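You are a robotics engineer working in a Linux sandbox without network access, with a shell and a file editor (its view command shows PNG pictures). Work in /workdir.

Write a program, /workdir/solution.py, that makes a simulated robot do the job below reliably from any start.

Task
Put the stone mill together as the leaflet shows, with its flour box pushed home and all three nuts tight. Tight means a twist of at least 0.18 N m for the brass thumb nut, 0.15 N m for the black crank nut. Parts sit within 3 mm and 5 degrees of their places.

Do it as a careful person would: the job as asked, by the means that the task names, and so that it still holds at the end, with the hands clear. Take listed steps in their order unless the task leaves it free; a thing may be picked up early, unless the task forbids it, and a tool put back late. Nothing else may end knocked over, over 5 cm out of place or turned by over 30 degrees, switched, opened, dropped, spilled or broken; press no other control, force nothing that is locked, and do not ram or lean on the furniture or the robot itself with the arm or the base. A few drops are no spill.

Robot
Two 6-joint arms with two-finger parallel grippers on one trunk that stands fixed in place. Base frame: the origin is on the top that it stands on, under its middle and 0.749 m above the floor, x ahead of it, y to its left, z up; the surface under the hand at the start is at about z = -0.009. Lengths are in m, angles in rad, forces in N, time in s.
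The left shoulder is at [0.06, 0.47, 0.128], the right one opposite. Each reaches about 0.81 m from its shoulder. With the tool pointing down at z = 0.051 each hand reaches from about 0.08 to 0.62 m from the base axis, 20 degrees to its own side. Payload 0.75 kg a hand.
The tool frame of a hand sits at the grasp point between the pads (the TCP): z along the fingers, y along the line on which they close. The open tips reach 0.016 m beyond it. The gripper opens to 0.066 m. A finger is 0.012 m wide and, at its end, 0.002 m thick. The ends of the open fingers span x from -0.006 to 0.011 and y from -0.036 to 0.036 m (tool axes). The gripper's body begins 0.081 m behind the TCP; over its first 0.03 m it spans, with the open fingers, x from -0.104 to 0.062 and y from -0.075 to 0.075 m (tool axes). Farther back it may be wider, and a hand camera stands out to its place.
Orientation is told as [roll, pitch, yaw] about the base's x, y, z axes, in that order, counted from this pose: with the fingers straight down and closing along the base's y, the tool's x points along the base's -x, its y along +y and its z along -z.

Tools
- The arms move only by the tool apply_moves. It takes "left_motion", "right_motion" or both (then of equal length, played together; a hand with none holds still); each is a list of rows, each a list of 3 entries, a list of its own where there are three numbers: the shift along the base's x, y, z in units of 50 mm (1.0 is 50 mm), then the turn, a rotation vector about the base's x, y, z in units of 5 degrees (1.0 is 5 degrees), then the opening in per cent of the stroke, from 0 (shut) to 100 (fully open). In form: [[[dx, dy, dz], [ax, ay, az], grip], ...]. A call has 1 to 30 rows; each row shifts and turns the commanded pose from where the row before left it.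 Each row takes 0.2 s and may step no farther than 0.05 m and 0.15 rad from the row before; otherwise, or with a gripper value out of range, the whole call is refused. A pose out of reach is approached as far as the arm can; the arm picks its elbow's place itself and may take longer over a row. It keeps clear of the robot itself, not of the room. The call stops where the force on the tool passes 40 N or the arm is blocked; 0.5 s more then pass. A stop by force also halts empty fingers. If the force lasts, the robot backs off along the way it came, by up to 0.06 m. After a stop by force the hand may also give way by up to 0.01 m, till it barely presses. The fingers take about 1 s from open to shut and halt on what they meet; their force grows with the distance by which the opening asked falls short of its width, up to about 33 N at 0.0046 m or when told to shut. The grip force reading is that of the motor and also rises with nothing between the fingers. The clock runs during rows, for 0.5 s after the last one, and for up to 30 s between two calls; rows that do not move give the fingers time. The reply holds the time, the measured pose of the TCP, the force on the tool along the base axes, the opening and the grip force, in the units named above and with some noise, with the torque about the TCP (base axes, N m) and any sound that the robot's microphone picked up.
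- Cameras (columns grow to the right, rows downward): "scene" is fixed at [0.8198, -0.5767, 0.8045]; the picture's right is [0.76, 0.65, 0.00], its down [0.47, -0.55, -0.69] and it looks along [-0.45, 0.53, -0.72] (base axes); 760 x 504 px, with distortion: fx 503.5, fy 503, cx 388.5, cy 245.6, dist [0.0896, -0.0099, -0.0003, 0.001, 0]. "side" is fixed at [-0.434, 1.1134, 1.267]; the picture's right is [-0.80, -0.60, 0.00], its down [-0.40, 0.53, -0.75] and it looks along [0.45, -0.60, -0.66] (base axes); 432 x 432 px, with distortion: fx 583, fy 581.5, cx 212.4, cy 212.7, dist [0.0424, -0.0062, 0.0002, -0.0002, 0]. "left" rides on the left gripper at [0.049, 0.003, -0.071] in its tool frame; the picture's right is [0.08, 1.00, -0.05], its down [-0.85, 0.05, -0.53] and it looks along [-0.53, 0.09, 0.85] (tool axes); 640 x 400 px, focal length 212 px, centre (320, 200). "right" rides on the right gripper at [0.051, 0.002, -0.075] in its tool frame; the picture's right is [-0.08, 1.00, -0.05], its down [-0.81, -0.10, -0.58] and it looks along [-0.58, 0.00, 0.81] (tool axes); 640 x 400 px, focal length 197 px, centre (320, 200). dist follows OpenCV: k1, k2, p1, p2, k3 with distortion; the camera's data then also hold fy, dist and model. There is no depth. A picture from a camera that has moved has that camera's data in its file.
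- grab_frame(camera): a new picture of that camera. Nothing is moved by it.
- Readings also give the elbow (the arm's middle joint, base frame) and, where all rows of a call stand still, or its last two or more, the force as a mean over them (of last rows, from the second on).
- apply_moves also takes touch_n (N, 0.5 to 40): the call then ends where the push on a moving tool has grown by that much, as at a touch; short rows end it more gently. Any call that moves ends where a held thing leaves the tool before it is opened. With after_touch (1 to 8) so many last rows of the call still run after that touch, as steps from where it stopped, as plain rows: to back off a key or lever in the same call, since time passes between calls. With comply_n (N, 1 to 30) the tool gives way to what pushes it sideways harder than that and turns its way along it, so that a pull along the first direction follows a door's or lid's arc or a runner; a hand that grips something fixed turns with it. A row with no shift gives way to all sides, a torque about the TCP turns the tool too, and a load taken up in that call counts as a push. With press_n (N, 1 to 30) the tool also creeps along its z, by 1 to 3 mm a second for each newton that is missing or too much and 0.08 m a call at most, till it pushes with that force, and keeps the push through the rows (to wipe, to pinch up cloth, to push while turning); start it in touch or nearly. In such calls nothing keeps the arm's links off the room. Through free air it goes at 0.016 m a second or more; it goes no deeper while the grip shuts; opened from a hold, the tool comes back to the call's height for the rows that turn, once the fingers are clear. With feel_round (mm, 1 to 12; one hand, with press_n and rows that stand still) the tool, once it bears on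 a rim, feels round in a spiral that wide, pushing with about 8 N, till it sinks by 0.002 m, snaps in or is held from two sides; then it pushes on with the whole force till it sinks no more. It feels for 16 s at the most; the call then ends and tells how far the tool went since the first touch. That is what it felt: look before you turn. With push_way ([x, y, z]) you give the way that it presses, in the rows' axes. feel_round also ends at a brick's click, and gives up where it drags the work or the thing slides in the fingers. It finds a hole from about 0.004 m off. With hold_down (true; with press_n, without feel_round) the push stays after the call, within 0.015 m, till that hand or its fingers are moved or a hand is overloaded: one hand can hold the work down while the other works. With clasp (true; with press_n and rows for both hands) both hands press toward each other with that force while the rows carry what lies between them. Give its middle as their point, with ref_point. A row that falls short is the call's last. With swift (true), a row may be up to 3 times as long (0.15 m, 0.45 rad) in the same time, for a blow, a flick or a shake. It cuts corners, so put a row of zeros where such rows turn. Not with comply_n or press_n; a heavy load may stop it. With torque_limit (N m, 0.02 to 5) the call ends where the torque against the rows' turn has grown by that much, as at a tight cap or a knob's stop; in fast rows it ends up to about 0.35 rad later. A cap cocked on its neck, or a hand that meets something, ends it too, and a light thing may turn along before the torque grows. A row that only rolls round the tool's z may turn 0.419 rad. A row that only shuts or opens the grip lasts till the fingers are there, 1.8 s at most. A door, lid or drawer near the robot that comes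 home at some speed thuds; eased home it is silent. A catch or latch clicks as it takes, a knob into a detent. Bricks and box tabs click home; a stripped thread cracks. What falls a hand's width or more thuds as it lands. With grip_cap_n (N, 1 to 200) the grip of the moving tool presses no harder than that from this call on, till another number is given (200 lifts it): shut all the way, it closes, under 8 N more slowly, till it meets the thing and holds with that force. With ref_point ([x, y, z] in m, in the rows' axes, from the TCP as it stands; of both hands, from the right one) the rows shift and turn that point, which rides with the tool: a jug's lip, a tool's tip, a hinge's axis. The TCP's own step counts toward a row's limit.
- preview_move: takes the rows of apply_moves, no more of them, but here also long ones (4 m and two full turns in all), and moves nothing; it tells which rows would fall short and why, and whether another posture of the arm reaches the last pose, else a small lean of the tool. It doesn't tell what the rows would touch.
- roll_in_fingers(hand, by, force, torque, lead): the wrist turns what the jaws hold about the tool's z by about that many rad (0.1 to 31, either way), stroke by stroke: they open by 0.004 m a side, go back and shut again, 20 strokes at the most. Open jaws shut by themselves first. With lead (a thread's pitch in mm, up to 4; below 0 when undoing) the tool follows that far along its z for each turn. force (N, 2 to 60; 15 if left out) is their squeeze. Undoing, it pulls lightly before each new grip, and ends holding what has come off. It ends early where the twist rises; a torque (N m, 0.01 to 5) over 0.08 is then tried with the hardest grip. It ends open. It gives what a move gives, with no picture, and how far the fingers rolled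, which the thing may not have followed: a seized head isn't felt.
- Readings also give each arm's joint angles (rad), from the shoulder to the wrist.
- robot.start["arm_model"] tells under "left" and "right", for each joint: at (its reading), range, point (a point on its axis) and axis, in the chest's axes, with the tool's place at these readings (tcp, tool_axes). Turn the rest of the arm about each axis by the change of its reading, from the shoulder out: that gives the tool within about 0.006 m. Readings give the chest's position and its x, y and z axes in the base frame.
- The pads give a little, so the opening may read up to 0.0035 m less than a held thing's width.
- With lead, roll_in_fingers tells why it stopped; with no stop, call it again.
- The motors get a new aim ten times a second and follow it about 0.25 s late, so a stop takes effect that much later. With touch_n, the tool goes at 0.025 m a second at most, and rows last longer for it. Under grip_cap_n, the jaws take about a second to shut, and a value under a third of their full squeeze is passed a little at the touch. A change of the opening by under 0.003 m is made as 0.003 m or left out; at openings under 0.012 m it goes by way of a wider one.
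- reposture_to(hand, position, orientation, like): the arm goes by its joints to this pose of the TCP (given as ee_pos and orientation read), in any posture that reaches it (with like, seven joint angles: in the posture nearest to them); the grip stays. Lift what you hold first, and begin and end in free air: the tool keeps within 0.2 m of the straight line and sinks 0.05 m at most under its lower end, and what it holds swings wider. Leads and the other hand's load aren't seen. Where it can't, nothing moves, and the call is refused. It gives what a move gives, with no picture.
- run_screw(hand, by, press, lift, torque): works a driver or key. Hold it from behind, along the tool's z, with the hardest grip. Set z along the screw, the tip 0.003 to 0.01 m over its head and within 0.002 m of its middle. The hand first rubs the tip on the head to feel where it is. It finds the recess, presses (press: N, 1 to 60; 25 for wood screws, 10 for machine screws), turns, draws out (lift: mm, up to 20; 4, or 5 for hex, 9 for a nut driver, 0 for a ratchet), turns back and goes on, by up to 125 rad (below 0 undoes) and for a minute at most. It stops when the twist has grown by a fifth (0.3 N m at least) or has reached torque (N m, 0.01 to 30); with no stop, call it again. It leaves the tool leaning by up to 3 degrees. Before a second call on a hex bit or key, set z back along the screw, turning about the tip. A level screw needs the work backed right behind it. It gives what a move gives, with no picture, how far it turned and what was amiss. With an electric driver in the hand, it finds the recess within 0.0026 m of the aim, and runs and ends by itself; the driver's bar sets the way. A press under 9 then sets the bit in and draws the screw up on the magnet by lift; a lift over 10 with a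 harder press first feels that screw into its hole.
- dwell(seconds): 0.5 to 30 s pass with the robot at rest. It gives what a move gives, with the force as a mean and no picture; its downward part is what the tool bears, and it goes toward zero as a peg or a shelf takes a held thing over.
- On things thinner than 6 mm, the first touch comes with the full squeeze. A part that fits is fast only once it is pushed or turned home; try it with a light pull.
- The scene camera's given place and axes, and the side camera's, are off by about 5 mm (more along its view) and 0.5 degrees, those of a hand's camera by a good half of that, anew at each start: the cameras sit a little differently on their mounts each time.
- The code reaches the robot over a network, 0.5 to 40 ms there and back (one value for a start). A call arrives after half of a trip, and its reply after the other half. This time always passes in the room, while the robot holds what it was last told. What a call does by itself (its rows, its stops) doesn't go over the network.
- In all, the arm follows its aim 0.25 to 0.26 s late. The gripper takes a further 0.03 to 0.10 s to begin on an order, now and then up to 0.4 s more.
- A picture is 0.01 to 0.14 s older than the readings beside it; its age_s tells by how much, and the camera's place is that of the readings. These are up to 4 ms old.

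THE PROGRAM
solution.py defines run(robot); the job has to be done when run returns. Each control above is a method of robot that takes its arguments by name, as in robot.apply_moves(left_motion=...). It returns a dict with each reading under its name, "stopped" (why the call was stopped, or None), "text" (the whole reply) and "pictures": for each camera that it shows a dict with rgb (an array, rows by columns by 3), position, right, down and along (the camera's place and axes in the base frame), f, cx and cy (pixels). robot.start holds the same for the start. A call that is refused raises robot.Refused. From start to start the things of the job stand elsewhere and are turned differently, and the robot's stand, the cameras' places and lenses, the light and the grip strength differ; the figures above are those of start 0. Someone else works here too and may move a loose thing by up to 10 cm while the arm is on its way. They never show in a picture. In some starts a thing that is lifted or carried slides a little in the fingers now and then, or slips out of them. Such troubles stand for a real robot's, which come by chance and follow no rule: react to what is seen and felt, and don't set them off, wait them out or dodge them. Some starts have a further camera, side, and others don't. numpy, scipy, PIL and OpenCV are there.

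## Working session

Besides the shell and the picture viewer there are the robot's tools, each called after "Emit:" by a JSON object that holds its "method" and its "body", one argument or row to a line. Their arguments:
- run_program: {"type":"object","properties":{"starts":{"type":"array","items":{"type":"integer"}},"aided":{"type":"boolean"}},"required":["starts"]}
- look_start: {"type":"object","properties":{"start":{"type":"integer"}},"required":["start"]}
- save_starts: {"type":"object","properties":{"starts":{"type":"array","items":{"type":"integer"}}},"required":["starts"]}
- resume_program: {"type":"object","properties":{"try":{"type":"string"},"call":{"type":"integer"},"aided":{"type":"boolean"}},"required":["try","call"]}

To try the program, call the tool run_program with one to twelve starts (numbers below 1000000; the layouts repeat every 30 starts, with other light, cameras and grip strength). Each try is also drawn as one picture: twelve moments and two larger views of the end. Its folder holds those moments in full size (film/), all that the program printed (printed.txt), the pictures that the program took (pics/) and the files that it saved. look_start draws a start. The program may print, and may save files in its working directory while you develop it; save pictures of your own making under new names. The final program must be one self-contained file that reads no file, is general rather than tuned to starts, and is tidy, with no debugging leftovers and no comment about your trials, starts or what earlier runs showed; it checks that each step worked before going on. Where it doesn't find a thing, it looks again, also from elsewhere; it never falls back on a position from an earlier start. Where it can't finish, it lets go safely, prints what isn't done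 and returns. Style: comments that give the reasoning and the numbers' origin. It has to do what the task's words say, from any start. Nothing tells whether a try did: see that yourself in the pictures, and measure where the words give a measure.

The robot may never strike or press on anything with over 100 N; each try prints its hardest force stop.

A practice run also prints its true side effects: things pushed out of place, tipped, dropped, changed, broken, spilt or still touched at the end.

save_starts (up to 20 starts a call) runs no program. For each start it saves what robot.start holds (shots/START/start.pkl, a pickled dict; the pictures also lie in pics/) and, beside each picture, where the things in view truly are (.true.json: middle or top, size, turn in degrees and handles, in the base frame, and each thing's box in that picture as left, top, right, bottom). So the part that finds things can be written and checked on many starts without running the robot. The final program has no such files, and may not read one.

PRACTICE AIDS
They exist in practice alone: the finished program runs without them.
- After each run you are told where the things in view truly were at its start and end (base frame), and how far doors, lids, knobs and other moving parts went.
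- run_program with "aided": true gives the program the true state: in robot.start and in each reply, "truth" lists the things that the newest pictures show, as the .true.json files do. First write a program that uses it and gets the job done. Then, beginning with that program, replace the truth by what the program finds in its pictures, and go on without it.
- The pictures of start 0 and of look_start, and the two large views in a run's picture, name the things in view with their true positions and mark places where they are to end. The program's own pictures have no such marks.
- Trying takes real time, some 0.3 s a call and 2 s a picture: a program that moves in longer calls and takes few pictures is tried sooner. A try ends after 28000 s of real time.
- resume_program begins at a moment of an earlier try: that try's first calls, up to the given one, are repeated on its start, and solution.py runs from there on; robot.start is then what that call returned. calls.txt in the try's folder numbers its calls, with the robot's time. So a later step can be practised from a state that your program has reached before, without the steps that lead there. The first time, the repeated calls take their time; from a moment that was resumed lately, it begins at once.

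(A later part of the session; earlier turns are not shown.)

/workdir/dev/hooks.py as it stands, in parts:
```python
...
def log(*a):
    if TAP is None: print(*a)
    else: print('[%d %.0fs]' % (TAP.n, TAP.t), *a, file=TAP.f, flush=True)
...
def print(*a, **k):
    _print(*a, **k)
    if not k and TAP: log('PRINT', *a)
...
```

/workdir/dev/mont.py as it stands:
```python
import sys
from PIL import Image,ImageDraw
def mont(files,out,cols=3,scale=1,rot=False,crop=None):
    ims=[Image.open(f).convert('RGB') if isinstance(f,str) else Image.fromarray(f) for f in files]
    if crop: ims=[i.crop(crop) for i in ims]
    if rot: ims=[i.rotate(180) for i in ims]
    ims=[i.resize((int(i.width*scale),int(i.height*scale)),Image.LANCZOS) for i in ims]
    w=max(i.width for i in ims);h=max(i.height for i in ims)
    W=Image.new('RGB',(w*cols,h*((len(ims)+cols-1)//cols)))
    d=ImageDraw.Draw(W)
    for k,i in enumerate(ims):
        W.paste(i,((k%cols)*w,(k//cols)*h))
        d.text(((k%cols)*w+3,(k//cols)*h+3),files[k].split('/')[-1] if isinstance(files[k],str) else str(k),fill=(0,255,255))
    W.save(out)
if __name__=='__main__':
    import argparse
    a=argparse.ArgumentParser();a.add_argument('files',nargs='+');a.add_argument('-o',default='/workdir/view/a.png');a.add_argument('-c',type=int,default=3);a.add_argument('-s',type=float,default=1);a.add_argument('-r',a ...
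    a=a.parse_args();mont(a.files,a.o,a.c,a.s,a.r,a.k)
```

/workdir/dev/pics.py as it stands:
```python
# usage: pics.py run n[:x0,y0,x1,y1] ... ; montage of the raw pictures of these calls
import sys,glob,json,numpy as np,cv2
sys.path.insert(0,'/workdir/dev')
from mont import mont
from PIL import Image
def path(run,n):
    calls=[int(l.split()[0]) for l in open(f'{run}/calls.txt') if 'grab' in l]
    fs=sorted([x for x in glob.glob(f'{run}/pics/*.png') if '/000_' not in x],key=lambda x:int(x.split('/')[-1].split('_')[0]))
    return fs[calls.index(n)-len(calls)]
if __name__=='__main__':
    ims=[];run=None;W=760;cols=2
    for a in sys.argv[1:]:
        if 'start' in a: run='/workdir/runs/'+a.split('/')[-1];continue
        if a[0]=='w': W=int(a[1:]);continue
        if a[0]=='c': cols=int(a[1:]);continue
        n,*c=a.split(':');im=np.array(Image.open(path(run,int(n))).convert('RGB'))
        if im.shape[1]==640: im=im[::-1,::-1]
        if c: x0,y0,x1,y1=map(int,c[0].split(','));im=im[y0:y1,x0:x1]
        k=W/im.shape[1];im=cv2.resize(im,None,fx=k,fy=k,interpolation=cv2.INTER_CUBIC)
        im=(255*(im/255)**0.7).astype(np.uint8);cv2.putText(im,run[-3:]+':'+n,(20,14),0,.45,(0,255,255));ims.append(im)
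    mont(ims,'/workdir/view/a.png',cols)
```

```bash
cd /workdir && awk -F'[][ ]' '$2>=724 && $2<=779' runs/031_start251/out.log | cut -c1-170 | grep -v "settle\|spot"; sed -n '/^77[3-8] /p' runs/031_start251/texts.log | cut -c1-250; python dev/pics.py 031_start251 743 762 775 778 w640 c2
```

```text
[724 1525s]   anchor [ 0.2  1.4 -0.2 -0.2  0.   0.2]
[724 1525s]   hold sup 0.71 n 121 [ 0.  -0.6 -0.4  0.6 -0.1  0.4] w 19.6
[726 1527s]   anchor [-0.2  0.3  1.4  0.1 -0.3 -0.1]
[726 1527s]   hold sup 0.73 n 121 [ 0.3  0.1 -0.5 -0.2  0.1 -0.1] w 19.6
[728 1532s]     to [  0.  172.1] err [ 0.8  0.4 -0.1  0.2  0.1  0.1] F [ 4. -2.  8.] 
[729 1535s]     to [  0.  168.1] err [ 0.2  0.4 -1.3  0.2  0.2  0. ] F [ 16. -18.   6.] 
[730 1536s]     to [  0.  154.8] err [ 1.   0.4  3.6 -0.2  0.   0.1] F [ 15. -15.   7.] 
[731 1538s]     to [  0.  146.3] err [ 0.8  0.2  1.7 -0.4 -0.3 -0.2] F [-1.  2.  2.] 
[732 1540s]     to [  0.  135.9] err [ 0.8  0.6 -2.1  0.  -0.   0. ] F [1. 0. 6.] 
[733 1542s]     to [  0.  121.9] err [ 0.8  0.8  0.3  0.1 -0.2 -0.2] F [ 2. -1.  6.] 
[734 1544s]     to [  0.  112.5] err [ 0.7  0.9  0.8 -0.  -0.2 -0.2] F [ 5. -3. 12.] 
[735 1546s]     to [ -0.  109.3] err [ 0.5 -0.2  3.4 -0.3 -0.  -0. ] F [ 2. -1. 13.] 
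[736 1547s]     to [ -0.3 116.5] err [ 0.5  1.  -2.1  0.2 -0.  -0. ] F [ -1.   0. -10.] 
[737 1547s]   anchor [-0.1 -1.5 -1.8  0.1  0.3  0.1]
[737 1547s]   hold sup 0.75 n 88 [-0.7 -0.  -0.1 -0.1 -0.  -0. ] w 19.4
[738 1551s]     to [ -0.3 108.3] err [ 0.4 -0.2  3.1 -0.2 -0.1  0.1] F [ 13. -13.   2.] 
[739 1554s]     to [ -0.3 107. ] err [ 1.  -1.1  4.2 -0.5 -0.3  0.2] F [ 9. -8. 14.] 
[740 1554s]   anchor [ 0.2  0.2  0.4  0.1  0.  -0. ]
[740 1554s]   hold sup 0.85 n 75 [-0.1  0.  -0.  -0.1 -0.  -0.1] w 19.4
[740 1554s]  EASE pillar True 13 [  0.8 -56.4 111.3  -0.3  -0.3 -29.8] [([5.1, -55.9, 112.4], 11, 1)]
[743 1558s]   anchor [-1.  -0.  -1.   0.  -0.1 -0.2]
[743 1558s]  SEEN pillar 1 0.84 [ -0.  -56.2 110.2   1.1   0.5 -30.2] [([5.1, -56.8, 112.4], 12, 0)]
[743 1558s] STATE before pillar cpu 405 ['1253968']
[743 1558s] ===== pillar
[743 1558s] REACH pillar left cost 3.2 tilt 20 w 21 [493.   121.    -6.67] -> [382.93 134.64 107.  ]
[759 1576s]   hold sup 0.82 n 131 [ 0.1 -0.1  1.1  0.2  0.6  0. ] w 19.6
[762 1581s]   anchor [-1.1 -1.   0.3  0.1 -0.5  0.1]
[762 1581s]   hold sup 0.82 n 132 [-0.1 -0.1  0.5  0.1  0.1  0. ] w 19.6
[764 1583s]   anchor [-0.2  0.1 -0.2  0.   0.1 -0.1]
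[764 1583s]   hold sup 0.83 n 132 [-0.1  0.1  0.1 -0.1 -0.1 -0.1] w 19.6
[766 1588s]     to [  0.  172.4] err [-0.2  0.5 -0.7  0.1  0.1  0. ] F [ 11. -11.   5.] 
[767 1591s]     to [  0.  167.7] err [-0.6 -0.3  2.4 -0.1 -0.   0.1] F [ 12. -11.   6.] 
[768 1594s]     to [  0.  165.9] err [-0.7  1.  -1.3  0.2  0.2  0. ] F [-6.  4. -2.] 
[769 1595s]     to [  0.  152.6] err [-0.3 -0.2  0.6  0.1  0.1  0.2] F [ 2. -1.  7.] 
[770 1597s]     to [  0.  141.2] err [-0.4 -0.7  0.6 -0.1  0.1  0.3] F [ 2. -3.  8.] 
[771 1599s]     to [  0.  129.7] err [-0.6  0.4  0.3  0.   0.1  0.3] F [ 3. -2.  7.] 
[772 1600s]     to [  0. 118.] err [-0.4 -0.4 -0.6  0.   0.2  0. ] F [ 2. -4.  6.] 
[773 1603s]     to [  0.  113.4] err [-0.6  0.4 -0.9  0.1  0.2 -0.3] F [-0. -0.  5.] 
[774 1606s]     to [ -0.  108.5] err [-0.4 -0.5  1.5 -0.1  0.2  0.1] F [ 3. -2.  9.] 
[775 1606s]   anchor [ 0.6 -0.1  0.2 -0.1  0.1 -0.3]
[775 1606s]   hold sup 0.76 n 110 [ 0.3 -0.1  0.  -0.1  0.4 -0. ] w 19.6
[775 1606s]  EASE pillar True 10 [  0.1  55.  110.2  -0.5   0.6  14.8] [([5.1, -56.8, 112.4], 12, 0), ([4.9, 56.1, 112.4], 91, 0)]
[776 1609s]    SOUND heard: thud
[778 1610s]   anchor [ 0.2  0.1  2.2 -0.1 -0.1  0.5]
[778 1610s]  SEEN pillar 1 0.82 [ -0.3  55.7 112.   -0.5  -0.6  14.7] [([3.9, 56.1, 112.4], 94, 0)]
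[778 1610s] STATE before bridge cpu 410 ['1253968']
[778 1610s] ===== bridge
773 apply_moves {'left_motion': 12} ['stops so far: 1, the hardest at 40 N']
774 apply_moves {'left_motion': 12} ['stops so far: 1, the hardest at 40 N']
776 apply_moves {'left_motion': 2} ['heard: thud', 'stops so far: 1, the hardest at 40 N']
777 apply_moves {'left_motion': 4} ['stops so far: 1, the hardest at 40 N']
```

View /workdir/view/a.png

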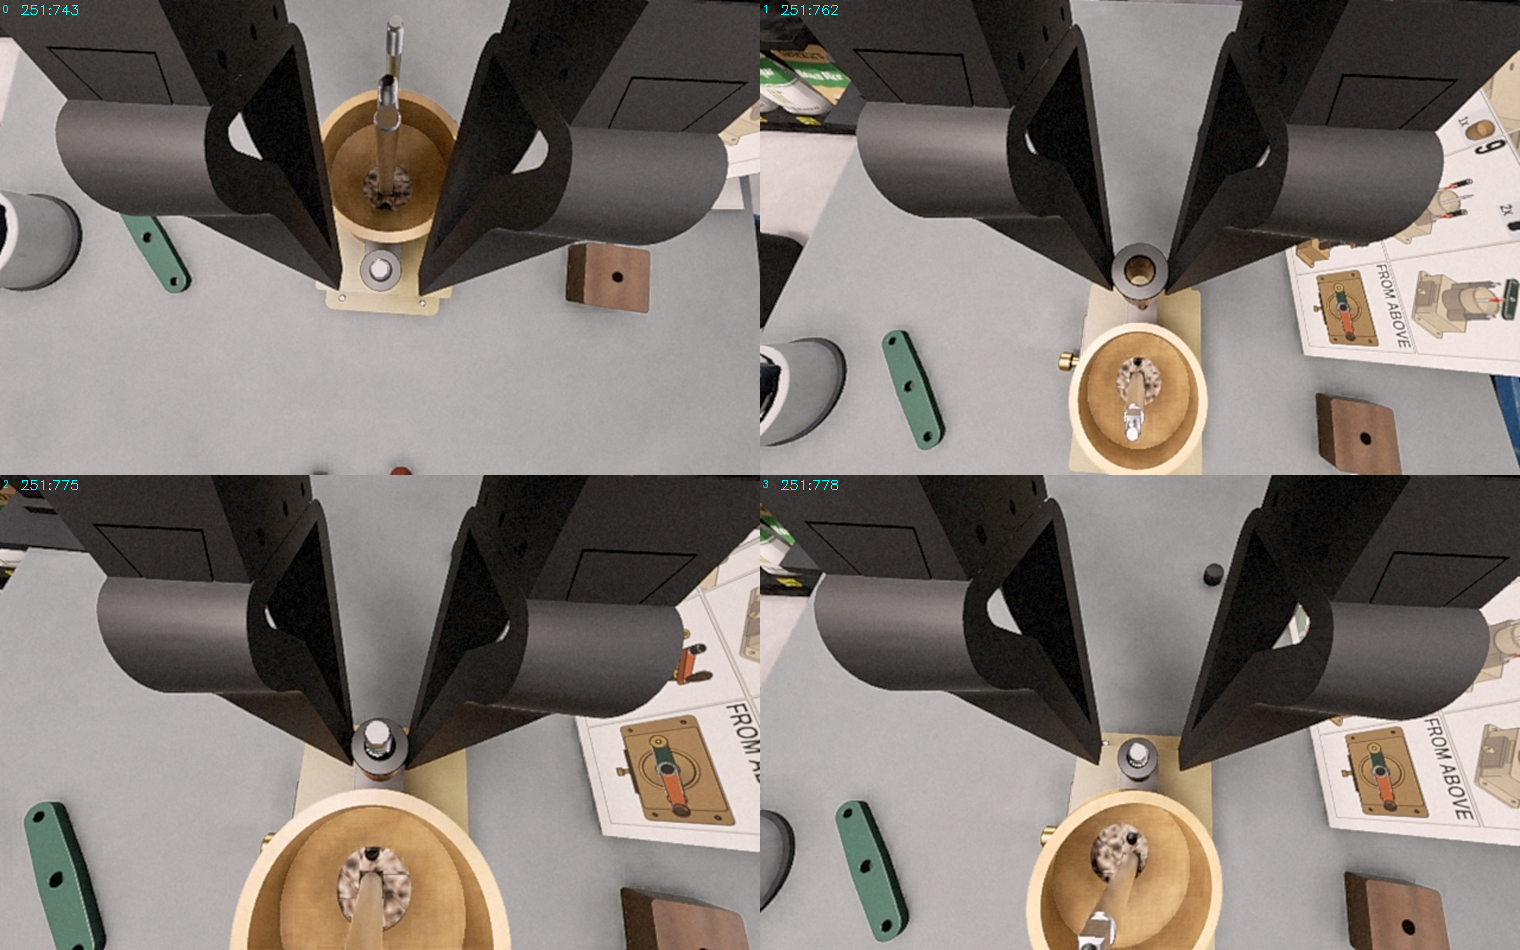

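```bash
cd /workdir && ls runs/031_start251/film/; python - <<'E'
import pickle
V,M=pickle.load(open('runs/031_start251/log.pkl','rb'))
for v in V:
    if 735<v['n']<812: print(v['n'],v['side'],[(t['centre'],t['tilt']) for t in v['truth'] if 'pillar' in t['name']])
for m in M:
    if 772<m['n']<780: print(m['n'],m['F'],m['T'],m['w'],m['g'])
E
grep grab runs/031_start251/calls.txt | awk '$1>778 && $1<800' | head; python dev/pics.py 031_start251 $(grep grab runs/031_start251/calls.txt | awk '$1>778 && $1<790 {print $1}') w640 c2
```

```text
00_0s.png
01_62s.png
02_130s.png
03_334s.png
04_562s.png
05_872s.png
06_1194s.png
07_1478s.png
08_1820s.png
09_2491s.png
10_3065s.png
11_3656s.png
737 left [([0.394, 0.019, 0.135], 1), ([0.5, 0.123, 0.018], 0)]
740 left [([0.395, 0.019, 0.134], 1), ([0.5, 0.123, 0.018], 0)]
743 left [([0.395, 0.018, 0.132], 0), ([0.5, 0.123, 0.018], 0)]
748 left [([0.395, 0.018, 0.132], 0), ([0.5, 0.123, 0.018], 0)]
751 left [([0.395, 0.018, 0.132], 0), ([0.5, 0.123, 0.018], 0)]
759 left [([0.395, 0.018, 0.132], 0), ([0.498, 0.124, 0.063], 1)]
762 left [([0.395, 0.018, 0.132], 0), ([0.386, 0.138, 0.221], 2)]
764 left [([0.395, 0.018, 0.132], 0), ([0.388, 0.135, 0.211], 1)]
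775 left [([0.395, 0.018, 0.132], 0), ([0.388, 0.135, 0.133], 0)]
778 left [([0.488, -0.116, 0.006], 90), ([0.387, 0.135, 0.132], 0)]
784 left [([0.488, -0.116, 0.006], 90), ([0.387, 0.135, 0.132], 0)]
788 left [([0.488, -0.116, 0.006], 90), ([0.387, 0.135, 0.132], 0)]
794 left [([0.488, -0.116, 0.006], 90), ([0.387, 0.135, 0.132], 0)]
796 left [([0.488, -0.116, 0.006], 90), ([0.387, 0.135, 0.132], 0)]
802 left [([0.488, -0.116, 0.006], 90), ([0.387, 0.135, 0.132], 0)]
806 left [([0.488, -0.116, 0.006], 90), ([0.387, 0.135, 0.132], 0)]
808 left [([0.488, -0.116, 0.006], 90), ([0.387, 0.135, 0.132], 0)]
773 [-0.2, -0.1, 5.3] [0.2, 0.2, -0.09] 0.0196 26.1
774 [2.6, -1.7, 9.3] [0.14, 0.35, -0.04] 0.0196 25.5
776 [4.9, -4.4, 3.2] [0.11, 0.31, -0.06] 0.0308 0.1
777 [-0.3, 1.2, -9.1] [-0.25, -0.19, 0.08] 0.0308 0.1
779 [-1.2, 0.1, -9.1] [-0.24, -0.15, 0.06] 0.0308 0.1
784 1621.0 s grab_frame
788 1627.9 s grab_frame
794 1637.0 s grab_frame
796 1638.4 s grab_frame
```

View /workdir/view/a.png

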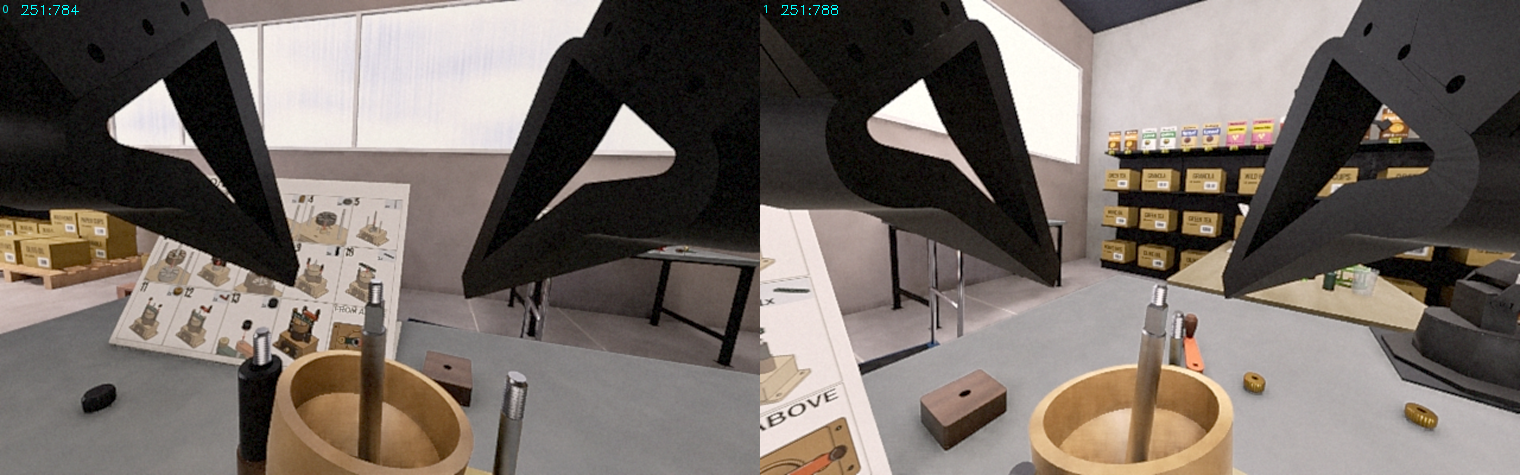

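```bash
cd /workdir && for r in runs/029_* runs/03*; do echo -n "${r: -3}: "; grep " SPINDLE" $r/out.log | sed 's/.*, \([0-9]*\))\]/\1/' | tr '\n' ' '; grep "SOUND" $r/out.log | sed 's/ [0-9]*s\] *SOUND heard//' | tr '\n' ' '; echo; done | cut -c1-200; grep -v "settle\|anchor\|    to \|  spot\|  hold" runs/031_start259/out.log | sed -n '/===== bed$/,$p' | head -90 | cut -c1-200
```

```text
180: 
181: 0 0 0 0 
182: 0 0 0 0 
183: 0 0 0 
185: 0 0 0 0 
188: 0 0 0 
190: 0 0 0 0 
193: 0 0 1 0 
197: 0 1 0 
199: 0 0 1 
200: 
203: 
214: 
216: 
217: 
219: 0 0 2 0 0 [739: thud 
221: 
222: 0 0 [1075: thud 
224: 0 0 0 0 1 
225: 
226: 0 0 0 
228: 0 
231: 
232: 0 0 
240: 0 0 4 0 
244: 
246: 
247: 
251: 0 4 5 5 0 2 0 [776: thud 
252: 
254: 
255: 
258: 
259: 0 0 0 0 1 [1222: thud, thud [1479: thud, thud, thud 
261: 
262: 0 0 0 0 
[438 865s] ===== bed
[438 865s] REACH bed right cost 5.8 tilt 30 w 57 [543.  -28.   -0.4] -> [120.  105.   -0.4]
[445 882s] PRINT At the bed: the bed lies otherwise than planned.
[445 882s] REACH bed right cost 5.2 tilt 40 w 57 [544.24 -27.48  -0.35] -> [385.98  27.61  63.91]
[509 1012s]  EASE bed False 43 [ 0.4 -1.3 75.6 -1.  -0.7 -0.3] [([2.1, -0.5, 74.8], -99, 2)]
[510 1015s] PRINT At the bed: the bed doesn't go on.
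[519 1040s] REACH bed right cost 5.3 tilt 0 w 57 [ 225.  -245.    -0.4] -> [120.  -35.   -0.4]
[537 1067s] REACH bed left cost 4.2 tilt -10 w 57 [120.  -35.   -0.4] -> [385.98  27.61  63.91]
[566 1120s]  EASE bed True 8 [  0.2  -0.5  67.7   0.7   0.7 179.8] [([2.1, -0.5, 67.6], 90, 1)]
[569 1124s]  SEEN bed 1 0.65 [   0.3   -0.6   65.6   -0.5    0.3 -179.9] [([2.1, -0.5, 66.6], 90, 0)]
[569 1124s] STATE before spindle cpu 308 ['1110572']
[569 1124s] ===== spindle
[569 1124s] REACH spindle right cost 2.8 tilt 30 w 10 [ 386.   -189.      3.53] -> [385.98  27.61  55.08]
[597 1171s]  EASE spindle True 5 [-0.  -3.3 56.5 -0.2  1.  90.2] [([1.1, -0.6, 57.4], -54, 1)]
[600 1174s]  SEEN spindle 1 0.66 [ 0.   0.3 55.6 -0.  -0.  90.6] [([1.0, 0.5, 57.4], -54, 0)]
[600 1174s] STATE before runner cpu 313 ['1110572']
[600 1174s] ===== runner
[613 1201s]  SPINDLE [  0.    0.4  56.9  -0.1   0.2 125. ] 0.60/112 0.56/79 0.68/122 0.68/38 0.69/125 0.69/126 [([1.0, 0.5, 57.4], -54, 0)]
[613 1201s] REACH runner left cost 5.2 tilt 40 w 57 [276.  256.   -0.4] -> [385.98  27.61  79.62]
[617 1212s] PRINT At the runner: the runner lies otherwise than planned.
[625 1230s]  SPINDLE [ -0.1   0.5  56.8  -0.    0.  127. ] 0.70/127 0.70/124 0.70/129 0.67/120 0.61/152 0.61/162 [([1.0, 0.5, 57.4], -54, 0)]
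[625 1230s] REACH runner left cost 5.7 tilt 40 w 57 [276.31 256.69   0.22] -> [385.98  27.61  79.62]
[640 1254s] PRINT At the runner: the left arm doesn't reach there.
[656 1291s]  SPINDLE [ -0.1   0.6  56.6  -0.    0.  126.5] 0.68/126 0.69/125 0.68/128 0.66/121 0.59/153 0.58/162 [([1.0, 0.5, 57.4], -54, 0)]
[656 1291s] REACH runner left cost 5.4 tilt 40 w 57 [120.  175.   -0.4] -> [385.98  27.61  79.62]
[689 1355s]  EASE runner None 13 [ -1.8   1.4 199.9  -0.1   0.3  36.3] [([-3.4, 5.3, 212.2], -144, 1)]
[689 1355s] PRINT At the runner: the left arm doesn't reach there.
[705 1393s]  SPINDLE [ -0.2   0.4  56.7  -0.1  -0.2 126.5] 0.72/126 0.71/123 0.72/128 0.69/121 0.61/149 0.61/162 [([1.0, 0.5, 57.4], -54, 0)]
[705 1393s] REACH runner left cost 5.4 tilt 40 w 57 [120.  175.   -0.4] -> [385.98  27.61  79.62]
[770 1502s]  EASE runner False 45 [  8.2   4.5 147.6  -0.6   1.7  38.5] [([9.9, 5.1, 146.0], -142, 3)]
[780 1522s]  SEEN runner 2 0.55 [-0.1  0.2 81.6 -0.2 -0.6 34.7] [([1.0, 0.5, 82.9], -161, 0)]
[780 1522s] STATE before casing cpu 376 ['1110572']
[780 1522s] ===== casing
[780 1522s] REACH casing left cost 4.4 tilt 20 w 24 [260.  420.   -0.4] -> [385.98  27.61  63.91]
[814 1586s]  EASE casing True 12 [-0.2  0.6 66.2  0.   0.   0.4] [([1.0, 0.5, 66.6], -90, 0)]
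[817 1591s]  SEEN casing 1 0.69 [-0.   0.7 65.9  0.2 -0.4  0.3] [([1.0, 0.5, 66.6], -90, 0)]
[817 1591s] STATE before hopper cpu 389 ['1110572']
[817 1591s] ===== hopper
[817 1591s] REACH hopper right cost 3.7 tilt 31 w 5 [  84.  -267.    -0.4] -> [385.98  27.61  99.75]
[853 1656s]  EASE hopper True 4 [  0.6   0.9 103.5  -0.1   0.1  44.7] [([3.0, 1.6, 103.3], -88, 0)]
[856 1659s]  SEEN hopper 1 0.84 [  0.4   0.9 103.3   0.2   0.5  45. ] [([3.0, 1.6, 103.3], -88, 0)]
[856 1659s] STATE before pillar cpu 400 ['1110572']
[856 1659s] ===== pillar
[856 1659s] REACH pillar left cost 4.3 tilt 30 w 20 [420.  153.   -0.4] -> [382.58 -27.27 107.12]
[918 1755s]  EASE pillar False 39 [ -0.3 -56.7 186.1  -0.7  -0.1   0.5] [([2.3, -53.5, 182.7], -75, 6)]
[919 1756s] PRINT At the pillar: the pillar doesn't go on.
[926 1769s] REACH pillar left cost 4.3 tilt -30 w 20 [260.  315.   -0.4] -> [382.58 -27.27 107.12]
[954 1811s]  EASE pillar True 8 [ -0.1 -57.8 109.6  -0.3   0.   -0.2] [([1.4, -55.6, 110.4], -72, 0)]
[957 1814s]  SEEN pillar 1 0.00 [  0.  -56.  109.8   0.    0.2  -0. ] [([1.4, -55.6, 110.4], -72, 0)]
[967 1829s]  SEEN pillar 2 0.77 [  0.6 -56.4 110.1  -0.6  -1.3  -0.2] [([1.4, -55.6, 110.4], -72, 0)]
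[967 1829s] STATE before pillar cpu 418 ['1110572']
[967 1829s] ===== pillar
[967 1829s] REACH pillar left cost 4.2 tilt 40 w 20 [576.   24.   -0.4] -> [389.37  82.49 107.12]
[1036 1942s]  EASE pillar False 43 [  9.5  63.1 129.3   0.1   0.3 -29.3] [([13.0, 70.6, 133.8], -105, 21), ([1.4, -55.6, 110.4], -72, 0)]
[1047 1961s]  SEEN pillar 2 0.34 [ -0.7  53.  161.6   1.1   2.  -30.2] [([1.4, -55.6, 110.4], -72, 0)]
[1047 1961s] REACH pillar left cost 2.7 tilt 20 w 20 [388.46  79.55 158.27] -> [389.37  82.49 107.12]
[1060 1979s] PRINT At the pillar: the pillar isn't where it was.
[1070 1994s]  SEEN pillar 2 0.37 [ -0.5  56.6 163.3   0.1   0.3 -30.6] [([1.4, -55.6, 110.4], -72, 0)]
[1070 1994s] REACH pillar left cost 2.7 tilt 20 w 20 [388.88  83.09 159.95] -> [389.37  82.49 107.12]
[1085 2014s] PRINT At the pillar: the pillar isn't where it was.
[1095 2029s]  SEEN pillar 2 0.15 [ -0.3  56.7 111.2   3.7  -0.8 -29.9] [([1.4, -55.6, 110.4], -72, 0)]
[1118 2072s] WAYUP True pillar [386.   162.     9.13] [0.17 0.98 0.  ] [([0.392, 0.162, 0.01], 177.0, 90, [-0.002, 0.022]), ([0.384, -0.027, 0.13], -76.0, 0, [0.108, 0.151])]
[1118 2072s] TRACKED pillar [388.93  83.     0.  ] pillar [386.   162.     9.13] [([0.392, 0.162, 0.01], 177.0, 90, [-0.002, 0.022]), ([0.384, -0.027, 0.13], -76.0, 0, [0.108, 0.151])]
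[1118 2072s] REACH pillar left cost 4.7 tilt 50 w 20 [382.25 140.73   9.13] -> [389.37  82.49 107.12]
[1146 2120s]  EASE pillar True 9 [  0.5  55.6 110.6   0.5   0.  -90. ] [([2.7, 55.7, 110.4], -15, 0), ([1.4, -55.6, 110.4], -72, 0)]
[1149 2123s]  SEEN pillar 1 0.69 [  0.2  55.8 110.6   0.2   0.2 -89.9] [([2.6, 56.7, 110.4], -15, 0), ([1.4, -55.6, 110.4], -72, 0)]
[1149 2123s] STATE before bridge cpu 456 ['1110572']
[1149 2123s] ===== bridge
[1160 2143s]  SPINDLE [ -0.2   0.3  57.2  -0.6   0.2 114.8] 0.66/114 0.68/110 0.62/138 0.67/105 0.62/159 0.63/172 [([1.0, 0.5, 57.4], -72, 1)]
[1160 2143s] REACH bridge right cost 4.0 tilt 40 w 27 [ 310.  -259.    -0.4] -> [385.98  27.61 150.32]
[1193 2199s]  EASE bridge True 9 [  0.6   0.  154.3  -0.4   0.    0.1] [([2.0, 0.5, 154.2], 90, 1)]
[1196 2202s]  SEEN bridge 1 0.82 [  0.5  -0.4 153.3   0.5  -0.8  -0.2] [([2.0, 0.5, 154.2], 90, 0)]
[1196 2202s] STATE before thumb nut cpu 466 ['1110572']
[1196 2202s] ===== thumb nut
[1196 2202s] REACH thumb nut right cost 2.7 tilt 20 w 26 [ 170.  -330.    -0.4] -> [382.58 -27.27 160.14]
[1221 2244s]  EASE thumb nut True 2 [ -1.2 -50.6 169.7  -0.   -0.2 165.1] [([0.1, -50.6, 171.5], -34, 3)]
[1222 2245s]    SOUND heard: thud, thud
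[1231 2260s]  SEEN thumb nut 2 0.17 [ -0.8 -56.4 170.1  -1.4   1.6 164.9] [([106.9, -11.4, 0.4], 169, 180)]
[1231 2260s] PRINT At the thumb nut: the thumb nut isn't where it was.
[1237 2269s]  SEEN thumb nut 2 0.14 [ -0.3 -56.  170.1  -2.    2.5 165. ] [([106.9, -11.4, 0.4], 169, 180)]
[1267 2328s] WAYUP True thumb nut [487.    10.     7.02] [ 0.  0. -1.] [([0.539, 0.197, 0.007], 85.0, 0, [0.0, 0.015]), ([0.49, 0.01, 0.007], 165.0, 180, [0.0, 0.015])]
[1267 2328s] TRACKED thumb nut [381.52 -27.74   0.  ] thumb nut [487.    10.     7.02] [([0.539, 0.197, 0.007], 85.0, 0, [0.0, 0.015]), ([0.49, 0.01, 0.007], 165.0, 180, [0.0, 0.015])]
[1267 2328s] REACH thumb nut left cost 3.5 tilt 30 w 26 [535.  198.   -0.4] -> [382.58 -27.27 160.14]
[1291 2382s]  EASE thumb nut True 3 [   0.4  -55.5  169.1   -0.6    0.7 -104.6] [([1.4, -55.6, 169.5], -13, 0), ([106.9, -11.4, 0.4], 169, 180)]
[1294 2386s]  SEEN thumb nut 1 0.87 [   0.2  -55.9  169.2   -1.9    0.4 -105.1] [([1.4, -55.6, 170.5], -12, 0), ([106.9, -11.4, 0.4], 169, 180)]
[1298 2394s] SCREW thumb nut right arc 135.0 tilt 30 [ -0.  -56.  169.2   0.    0.    0. ]
[1394 2576s]    STOP apply_moves stopped in row 10 (right hand): the torque grew by the amount asked; the commanded pose is now the measured one
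[1406 2587s]  PULL [0.18 0.18 0.21 0.4 ] [([1.4, -55.6, 164.4], 130, 0), ([106.9, -11.4, 0.4], 169, 180)] []
[1408 2589s]  SCREWED 4.729166666666667
[1416 2600s]  SEEN thumb nut 2 0.84 [ -0.  -56.1 163.7  -0.1   0.2  -0.7] [([1.4, -55.6, 164.4], 129, 0), ([106.9, -11.4, 0.4], 169, 180)]
```

```bash
cd /workdir && wc -l src/*.py && cat src/i_hands.py
```

```text
   237 src/a_geometry.py
   147 src/b_parts.py
   242 src/c_vision.py
   344 src/d_arm.py
   197 src/e_bench.py
   156 src/f_mill.py
   218 src/g_survey.py
   191 src/h_plans.py
   207 src/i_hands.py
   164 src/j_fit.py
    88 src/k_box.py
   177 src/l_nuts.py
   238 src/m_job.py
  2606 total


# ======================================================================================
# Taking, carrying and setting down
# ======================================================================================

class Hands(Planner):
    def turned_to_holes(self, stone, views, others):
        """A stone is speckled all over, but its two small holes are evenly dark."""
        angles = np.arange(0, 360, 3) * DEG
        radius = abs(stone.shape.holes[1].middle[1])
        spots = np.c_[outline(disc(1.8, 0, radius), 8), np.full(8, stone.shape.high[2] - 0.5)]
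        points = stone.to_world(apply(turn(2, angles), spots)).reshape(-1, 3)
        darkness = 0
        for view in views:
            bright = view.sample(view.project(points)).mean(1).reshape(-1, 8)
            bright = bright.mean(1) + bright.std(1)
            shown = view.shows(points, others).reshape(-1, 8).all(1)
            darkness += (shown * (1 - bright / np.median(bright))).reshape(2, -1).sum(0)
        return stone.at(stone.pose @ turn(2, angles[np.argmax(darkness)]))

    def spot(self, part, views, reach):
        """Measure the pose of a part from close by; None if it isn't there."""
        others, guesses = self.others(part), [part.pose]
        yaws = (np.arange(0, 90, 15) * DEG if part.name == "spindle" and lean(part.pose) < 0.5
                else np.linspace(-8, 8, 5) * reach)
        guesses += [pose for _, pose in search(views, part, spun(part, yaws), reach, others=others)[:4]]
        if part.name in STONES:  # their speckles mislead that search
            guesses += [*shift(*combinations(*[np.linspace(-0.5, 0.5, 5) * reach] * 2)) @ part.pose]
        if part.name == "box":  # its tray looks the same back to front
            guesses.append(guesses[1] @ shift(BOX_LENGTH * part.scale * MM) @ turn(2, np.pi))
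        flat = abs(np.sin(2 * lean(part.pose))) < 0.05 and part.pose[2, 3] < self.table + 0.03
        tilt = 0.003 if flat and part.name != "spindle" else 0.03
        leeway = [0.005, 0.005, 0.002, tilt, tilt, 0.1]
        fits = [fit_pose(views, [part.at(guess)], leeway, others) for guess in guesses]
        fit = max(fits, key=lambda fit: fit.support + 0.02 * (fit is fits[0]))
        if part.name in STONES and reach > 0.005:
            fit = fit_pose(views, [self.turned_to_holes(part.at(fit.pose), views, others)], leeway,
                           others, (2, 1.3, 0.8))
        if fit.support > (0.4 if reach > 0.005 else 0.25):
            part.pose = fit.pose
            return fit

    def look_at(self, arm, point, count=2):
        """Close pictures of a point, from well apart."""
        self.park(self.other(arm))
        joints, distance, dip, bearing, _ = self.lookouts(arm, point, (0.13, 0.15, 0.18, 0.23),
                                                          (20, 35, 50, 70), range(-90, 91, 30), 10)
        views, costs = [], 15 * distance + np.abs(dip - 35 * DEG)
        for _ in range(count):
            chosen = self.go_to_best(arm, joints, costs + 0.3 * norm(joints - arm.joints))
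            costs = costs + 2 * np.cos(bearing - bearing[chosen]) ** 2
            views.append(self.look(arm))
        return views

    def tell_way_up(self, part, views):
        """Measure a part that may have toppled, or may lean on something; False if it isn't
        there. Each edge that a guess foretells speaks for it if it is seen, and else against it."""
        def weigh(pose):
            seen = count = 0
            for view in views:
                part.pose = pose
                edges = len(view.edges(part, self.others(part))[0])
                seen += edges * (self.spot(part, [view], 0.004) or Fit(pose)).support
                count += edges
            return seen - 0.33 * count, seen / (count + 20), pose

        def lying(middle, turns, reach):
            poses = [shift(*middle[:2], self.table) @ laid_down(part.name, part.scale, axes).pose
                     for axes in make_pose(turns[:, :3, :3], np.zeros(3))]
            return [pose for _, pose in search(views, part, poses, reach, 0.002, self.others(part))]

        def propped(pose):
            for step in (14 * DEG, 7 * DEG, 3.5 * DEG):
                x, y, z = combinations(*[[0, -step, step]] * 3)
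                turns = turn(0, x) @ turn(1, y) @ turn(2, z) @ pose
                pose = lying(part.at(pose).middle, turns, 0.008)[0]
            return pose

        def around(axes):
            level = abs(axes[2, 2]) > 0.99
            yaws = np.radians(range(0, 360 // LOOKS[part.name] ** level - 9, 10))
            return lying(part.middle, turn(2, yaws) @ axes, max(part.radius / 2, 0.015))

        guesses = [around(model.pose) for model in ways_to_lie(part.name, part.scale)]
        halfway = [around(turn(1, tilt * DEG)) for tilt in (45, 135) if LOOKS[part.name] == 24]
        found = [weigh(pose) for poses in guesses for pose in poses[:6]]
        if max(found, key=lambda item: item[0])[1] < 0.55:
            found += [weigh(propped(pose)) for poses in guesses + halfway for pose in poses[:2]]
        _, support, part.pose = max(found, key=lambda item: item[0])
        return support > 0.45

    def track_down(self, name, last):
        """Search the table in widening circles round the place where a part was last, and in the
        end all over again, in case it was moved meanwhile. The likeliest patches get a close
        look, unless the part is plain to see and can't topple."""
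        views, tried = [], []
        for radius, least, views in ((0.15, 0.06, views), (0.35, 0.02, views), (2, 0.004, views),
                                     (2, 0.004, [])):
            self.survey(views, 2.5, least, last, radius)
            layers = self.carve(views)
            found = [(score - 0.04 * sum(norm(place - part.middle) < 0.02 for place in self.mirages),
                      patch, part) for model in ways_to_lie(name, self.scale) for score, patch, part
                     in self.guesses(model, layers, views, slice(6), last, radius + 0.05)]
            for score, patch, part in sorted(found, key=lambda item: -item[0] - item[1])[:6]:
                if score + patch < 0.8 or any(norm((part.middle - place)[:2]) < 0.025 for place in tried):
                    continue
                self.loose.append(part)
                tried.append(part.middle)
                with contextlib.suppress(Trouble):
                    if (score > 0.68 and name not in TOPPLED
                            or self.tell_way_up(part, self.look_at(self.nearest(part.middle), part.middle, 3))):
                        return
                self.loose.remove(part)
        raise Stuck(f"the {name} is nowhere to be seen")

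    def reach_for(self, part, plan, opening, measured=False):
        """Come down on a part, looking twice on the way: at the part, or at the mill if the
        part has just been measured there."""
        arm, expected = plan.arm, part.pose
        self.park(self.other(arm))
        arm.local = np.eye(4)
        self.travel(arm, arm.solve(shift(*self.lift_way(part)) @ part.pose @ plan.grasp), opening)
        for reach, height in ((0.015, 0.022), (0.003, 0.016)):
            if measured:
                self.sight(arm)
            elif not self.spot(part, [self.look(arm)], reach):
                raise Moved(part)
            part.pose = most_like(expected, alike(part.name, part.pose))
            if norm(step_between(expected, part.pose) / ([0.015] * 3 + [0.2] * 3)) > 1:
                raise Trouble(f"the {part.name} lies otherwise than planned")
            arm.settle(shift(z=height) @ part.pose @ plan.grasp, 0.002 if reach > 0.005 else 0.0012)
        arm.settle(shift(z=0.003) @ part.pose @ plan.grasp, 0.002, 0.03)
        arm.settle(part.pose @ plan.grasp, 0.0012, 0.02)

    def drag(self, part, plan):
        arm = plan.arm
        self.reach_for(part, plan, 0)
        way = plan.goal[:3, 3] - part.pose[:3, 3]
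        arm.move(shift(*way[:2], -0.001) @ arm.pose, 0.03, touching=True)
        arm.move(shift(z=0.04) @ arm.pose, 0.05)
        part.pose = plan.goal
        raise Moved(part, "had to be dragged into reach")

    def grip(self, part, plan, measured=False):
        arm = plan.arm
        self.reach_for(part, plan, plan.width + TAKE_SPARE, measured)
        arm.set_opening(0)
        if abs(arm.opening + 0.0015 - plan.width) > 0.003 + 0.03 * plan.width or arm.opening < 0.0015:
            arm.set_opening(plan.width + TAKE_SPARE)
            raise Moved(part)
        # The pads have pushed the part into their middle and square to themselves.
        slip = step_between(np.eye(4), inverse(arm.pose) @ part.pose @ plan.grasp)
        self.loose.remove(part)
        arm.held = part.at(nudged(np.eye(4), slip * [1, 0, 1, 0, 1, 0]) @ inverse(plan.grasp))

    def take(self, part, plan):
        arm = plan.arm
        self.grip(part, plan)
        arm.move(shift(*self.lift_way(part)) @ arm.pose, 0.06)
        self.check_hold(arm, self.look(arm))

    def check_hold(self, arm, view):
        """Measure how the part lies between the pads: it can slide and turn in their plane. The
        greater a slip and the fewer the edges in sight, the more clearly it has to show."""
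        held, to_tool = arm.held, arm.mount @ inverse(view.pose)
        own = View(view.picture, arm.mount, [view.blockers[0].at(np.eye(4))]
                   + [body.at(to_tool @ body.pose) for body in self.mill])
        points, along = own.edges(held, gap=3)
        if len(points) < 22:
            return Fit(held.pose)
        x, z, tilt = combinations(np.arange(-5, 6), np.arange(-8, 9), np.arange(-45, 46, 1.5))
        slips = shift(x * MM + PAD[0], 0, z * MM + PAD[2]) @ turn(1, tilt * DEG) @ shift(*-PAD)
        scores, size = own.move_scores(points, along, slips), norm(np.c_[x, z, tilt])
        fits = [fit_pose([own], [held.at(slips[np.argmax(scores - doubt * size)] @ held.pose)],
                         [0.002, 0.0005, 0.001, 0.02, 0.025, 0.02], pivot=PAD)
                for doubt in (1, 0.005, 0.001)]
        fit = max(fits, key=lambda fit: fit.support - fits.index(fit) * (0.02 + 1 / len(points)))
        held.pose = fit.pose
        return fit

    def sight(self, arm):
        """One picture shows both the mill and the held part."""
        view = self.look(arm)
        carried = [arm.held.at(arm.pose @ arm.held.pose)] if arm.held else []
        correction = self.anchor(view, carried)
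        if correction is not None:
            arm.local = correction @ arm.local
        if arm.held:
            self.check_hold(arm, view)
        return view

    def let_go(self, arm, way=0.04 * UP):
        """Open the fingers a little and draw them up; the part counts as loose again."""
        part = arm.held.at(arm.pose @ arm.held.pose)
        arm.set_opening(arm.opening + 0.0015 + DROP_SPARE)
        arm.held = None
        self.loose.append(part)
        arm.move(shift(*way) @ arm.pose, 0.06)
        return part

    def set_down(self, arm, goal):
        self.travel(arm, arm.solve(shift(z=0.04) @ goal @ inverse(arm.held.pose)))
        self.check_hold(arm, self.look(arm))
        for height, speed in ((0.007, 0.05), (0, 0.015)):
            arm.move(shift(z=height) @ goal @ inverse(arm.held.pose), speed, touching=not height)
        self.let_go(arm).pose = goal
```

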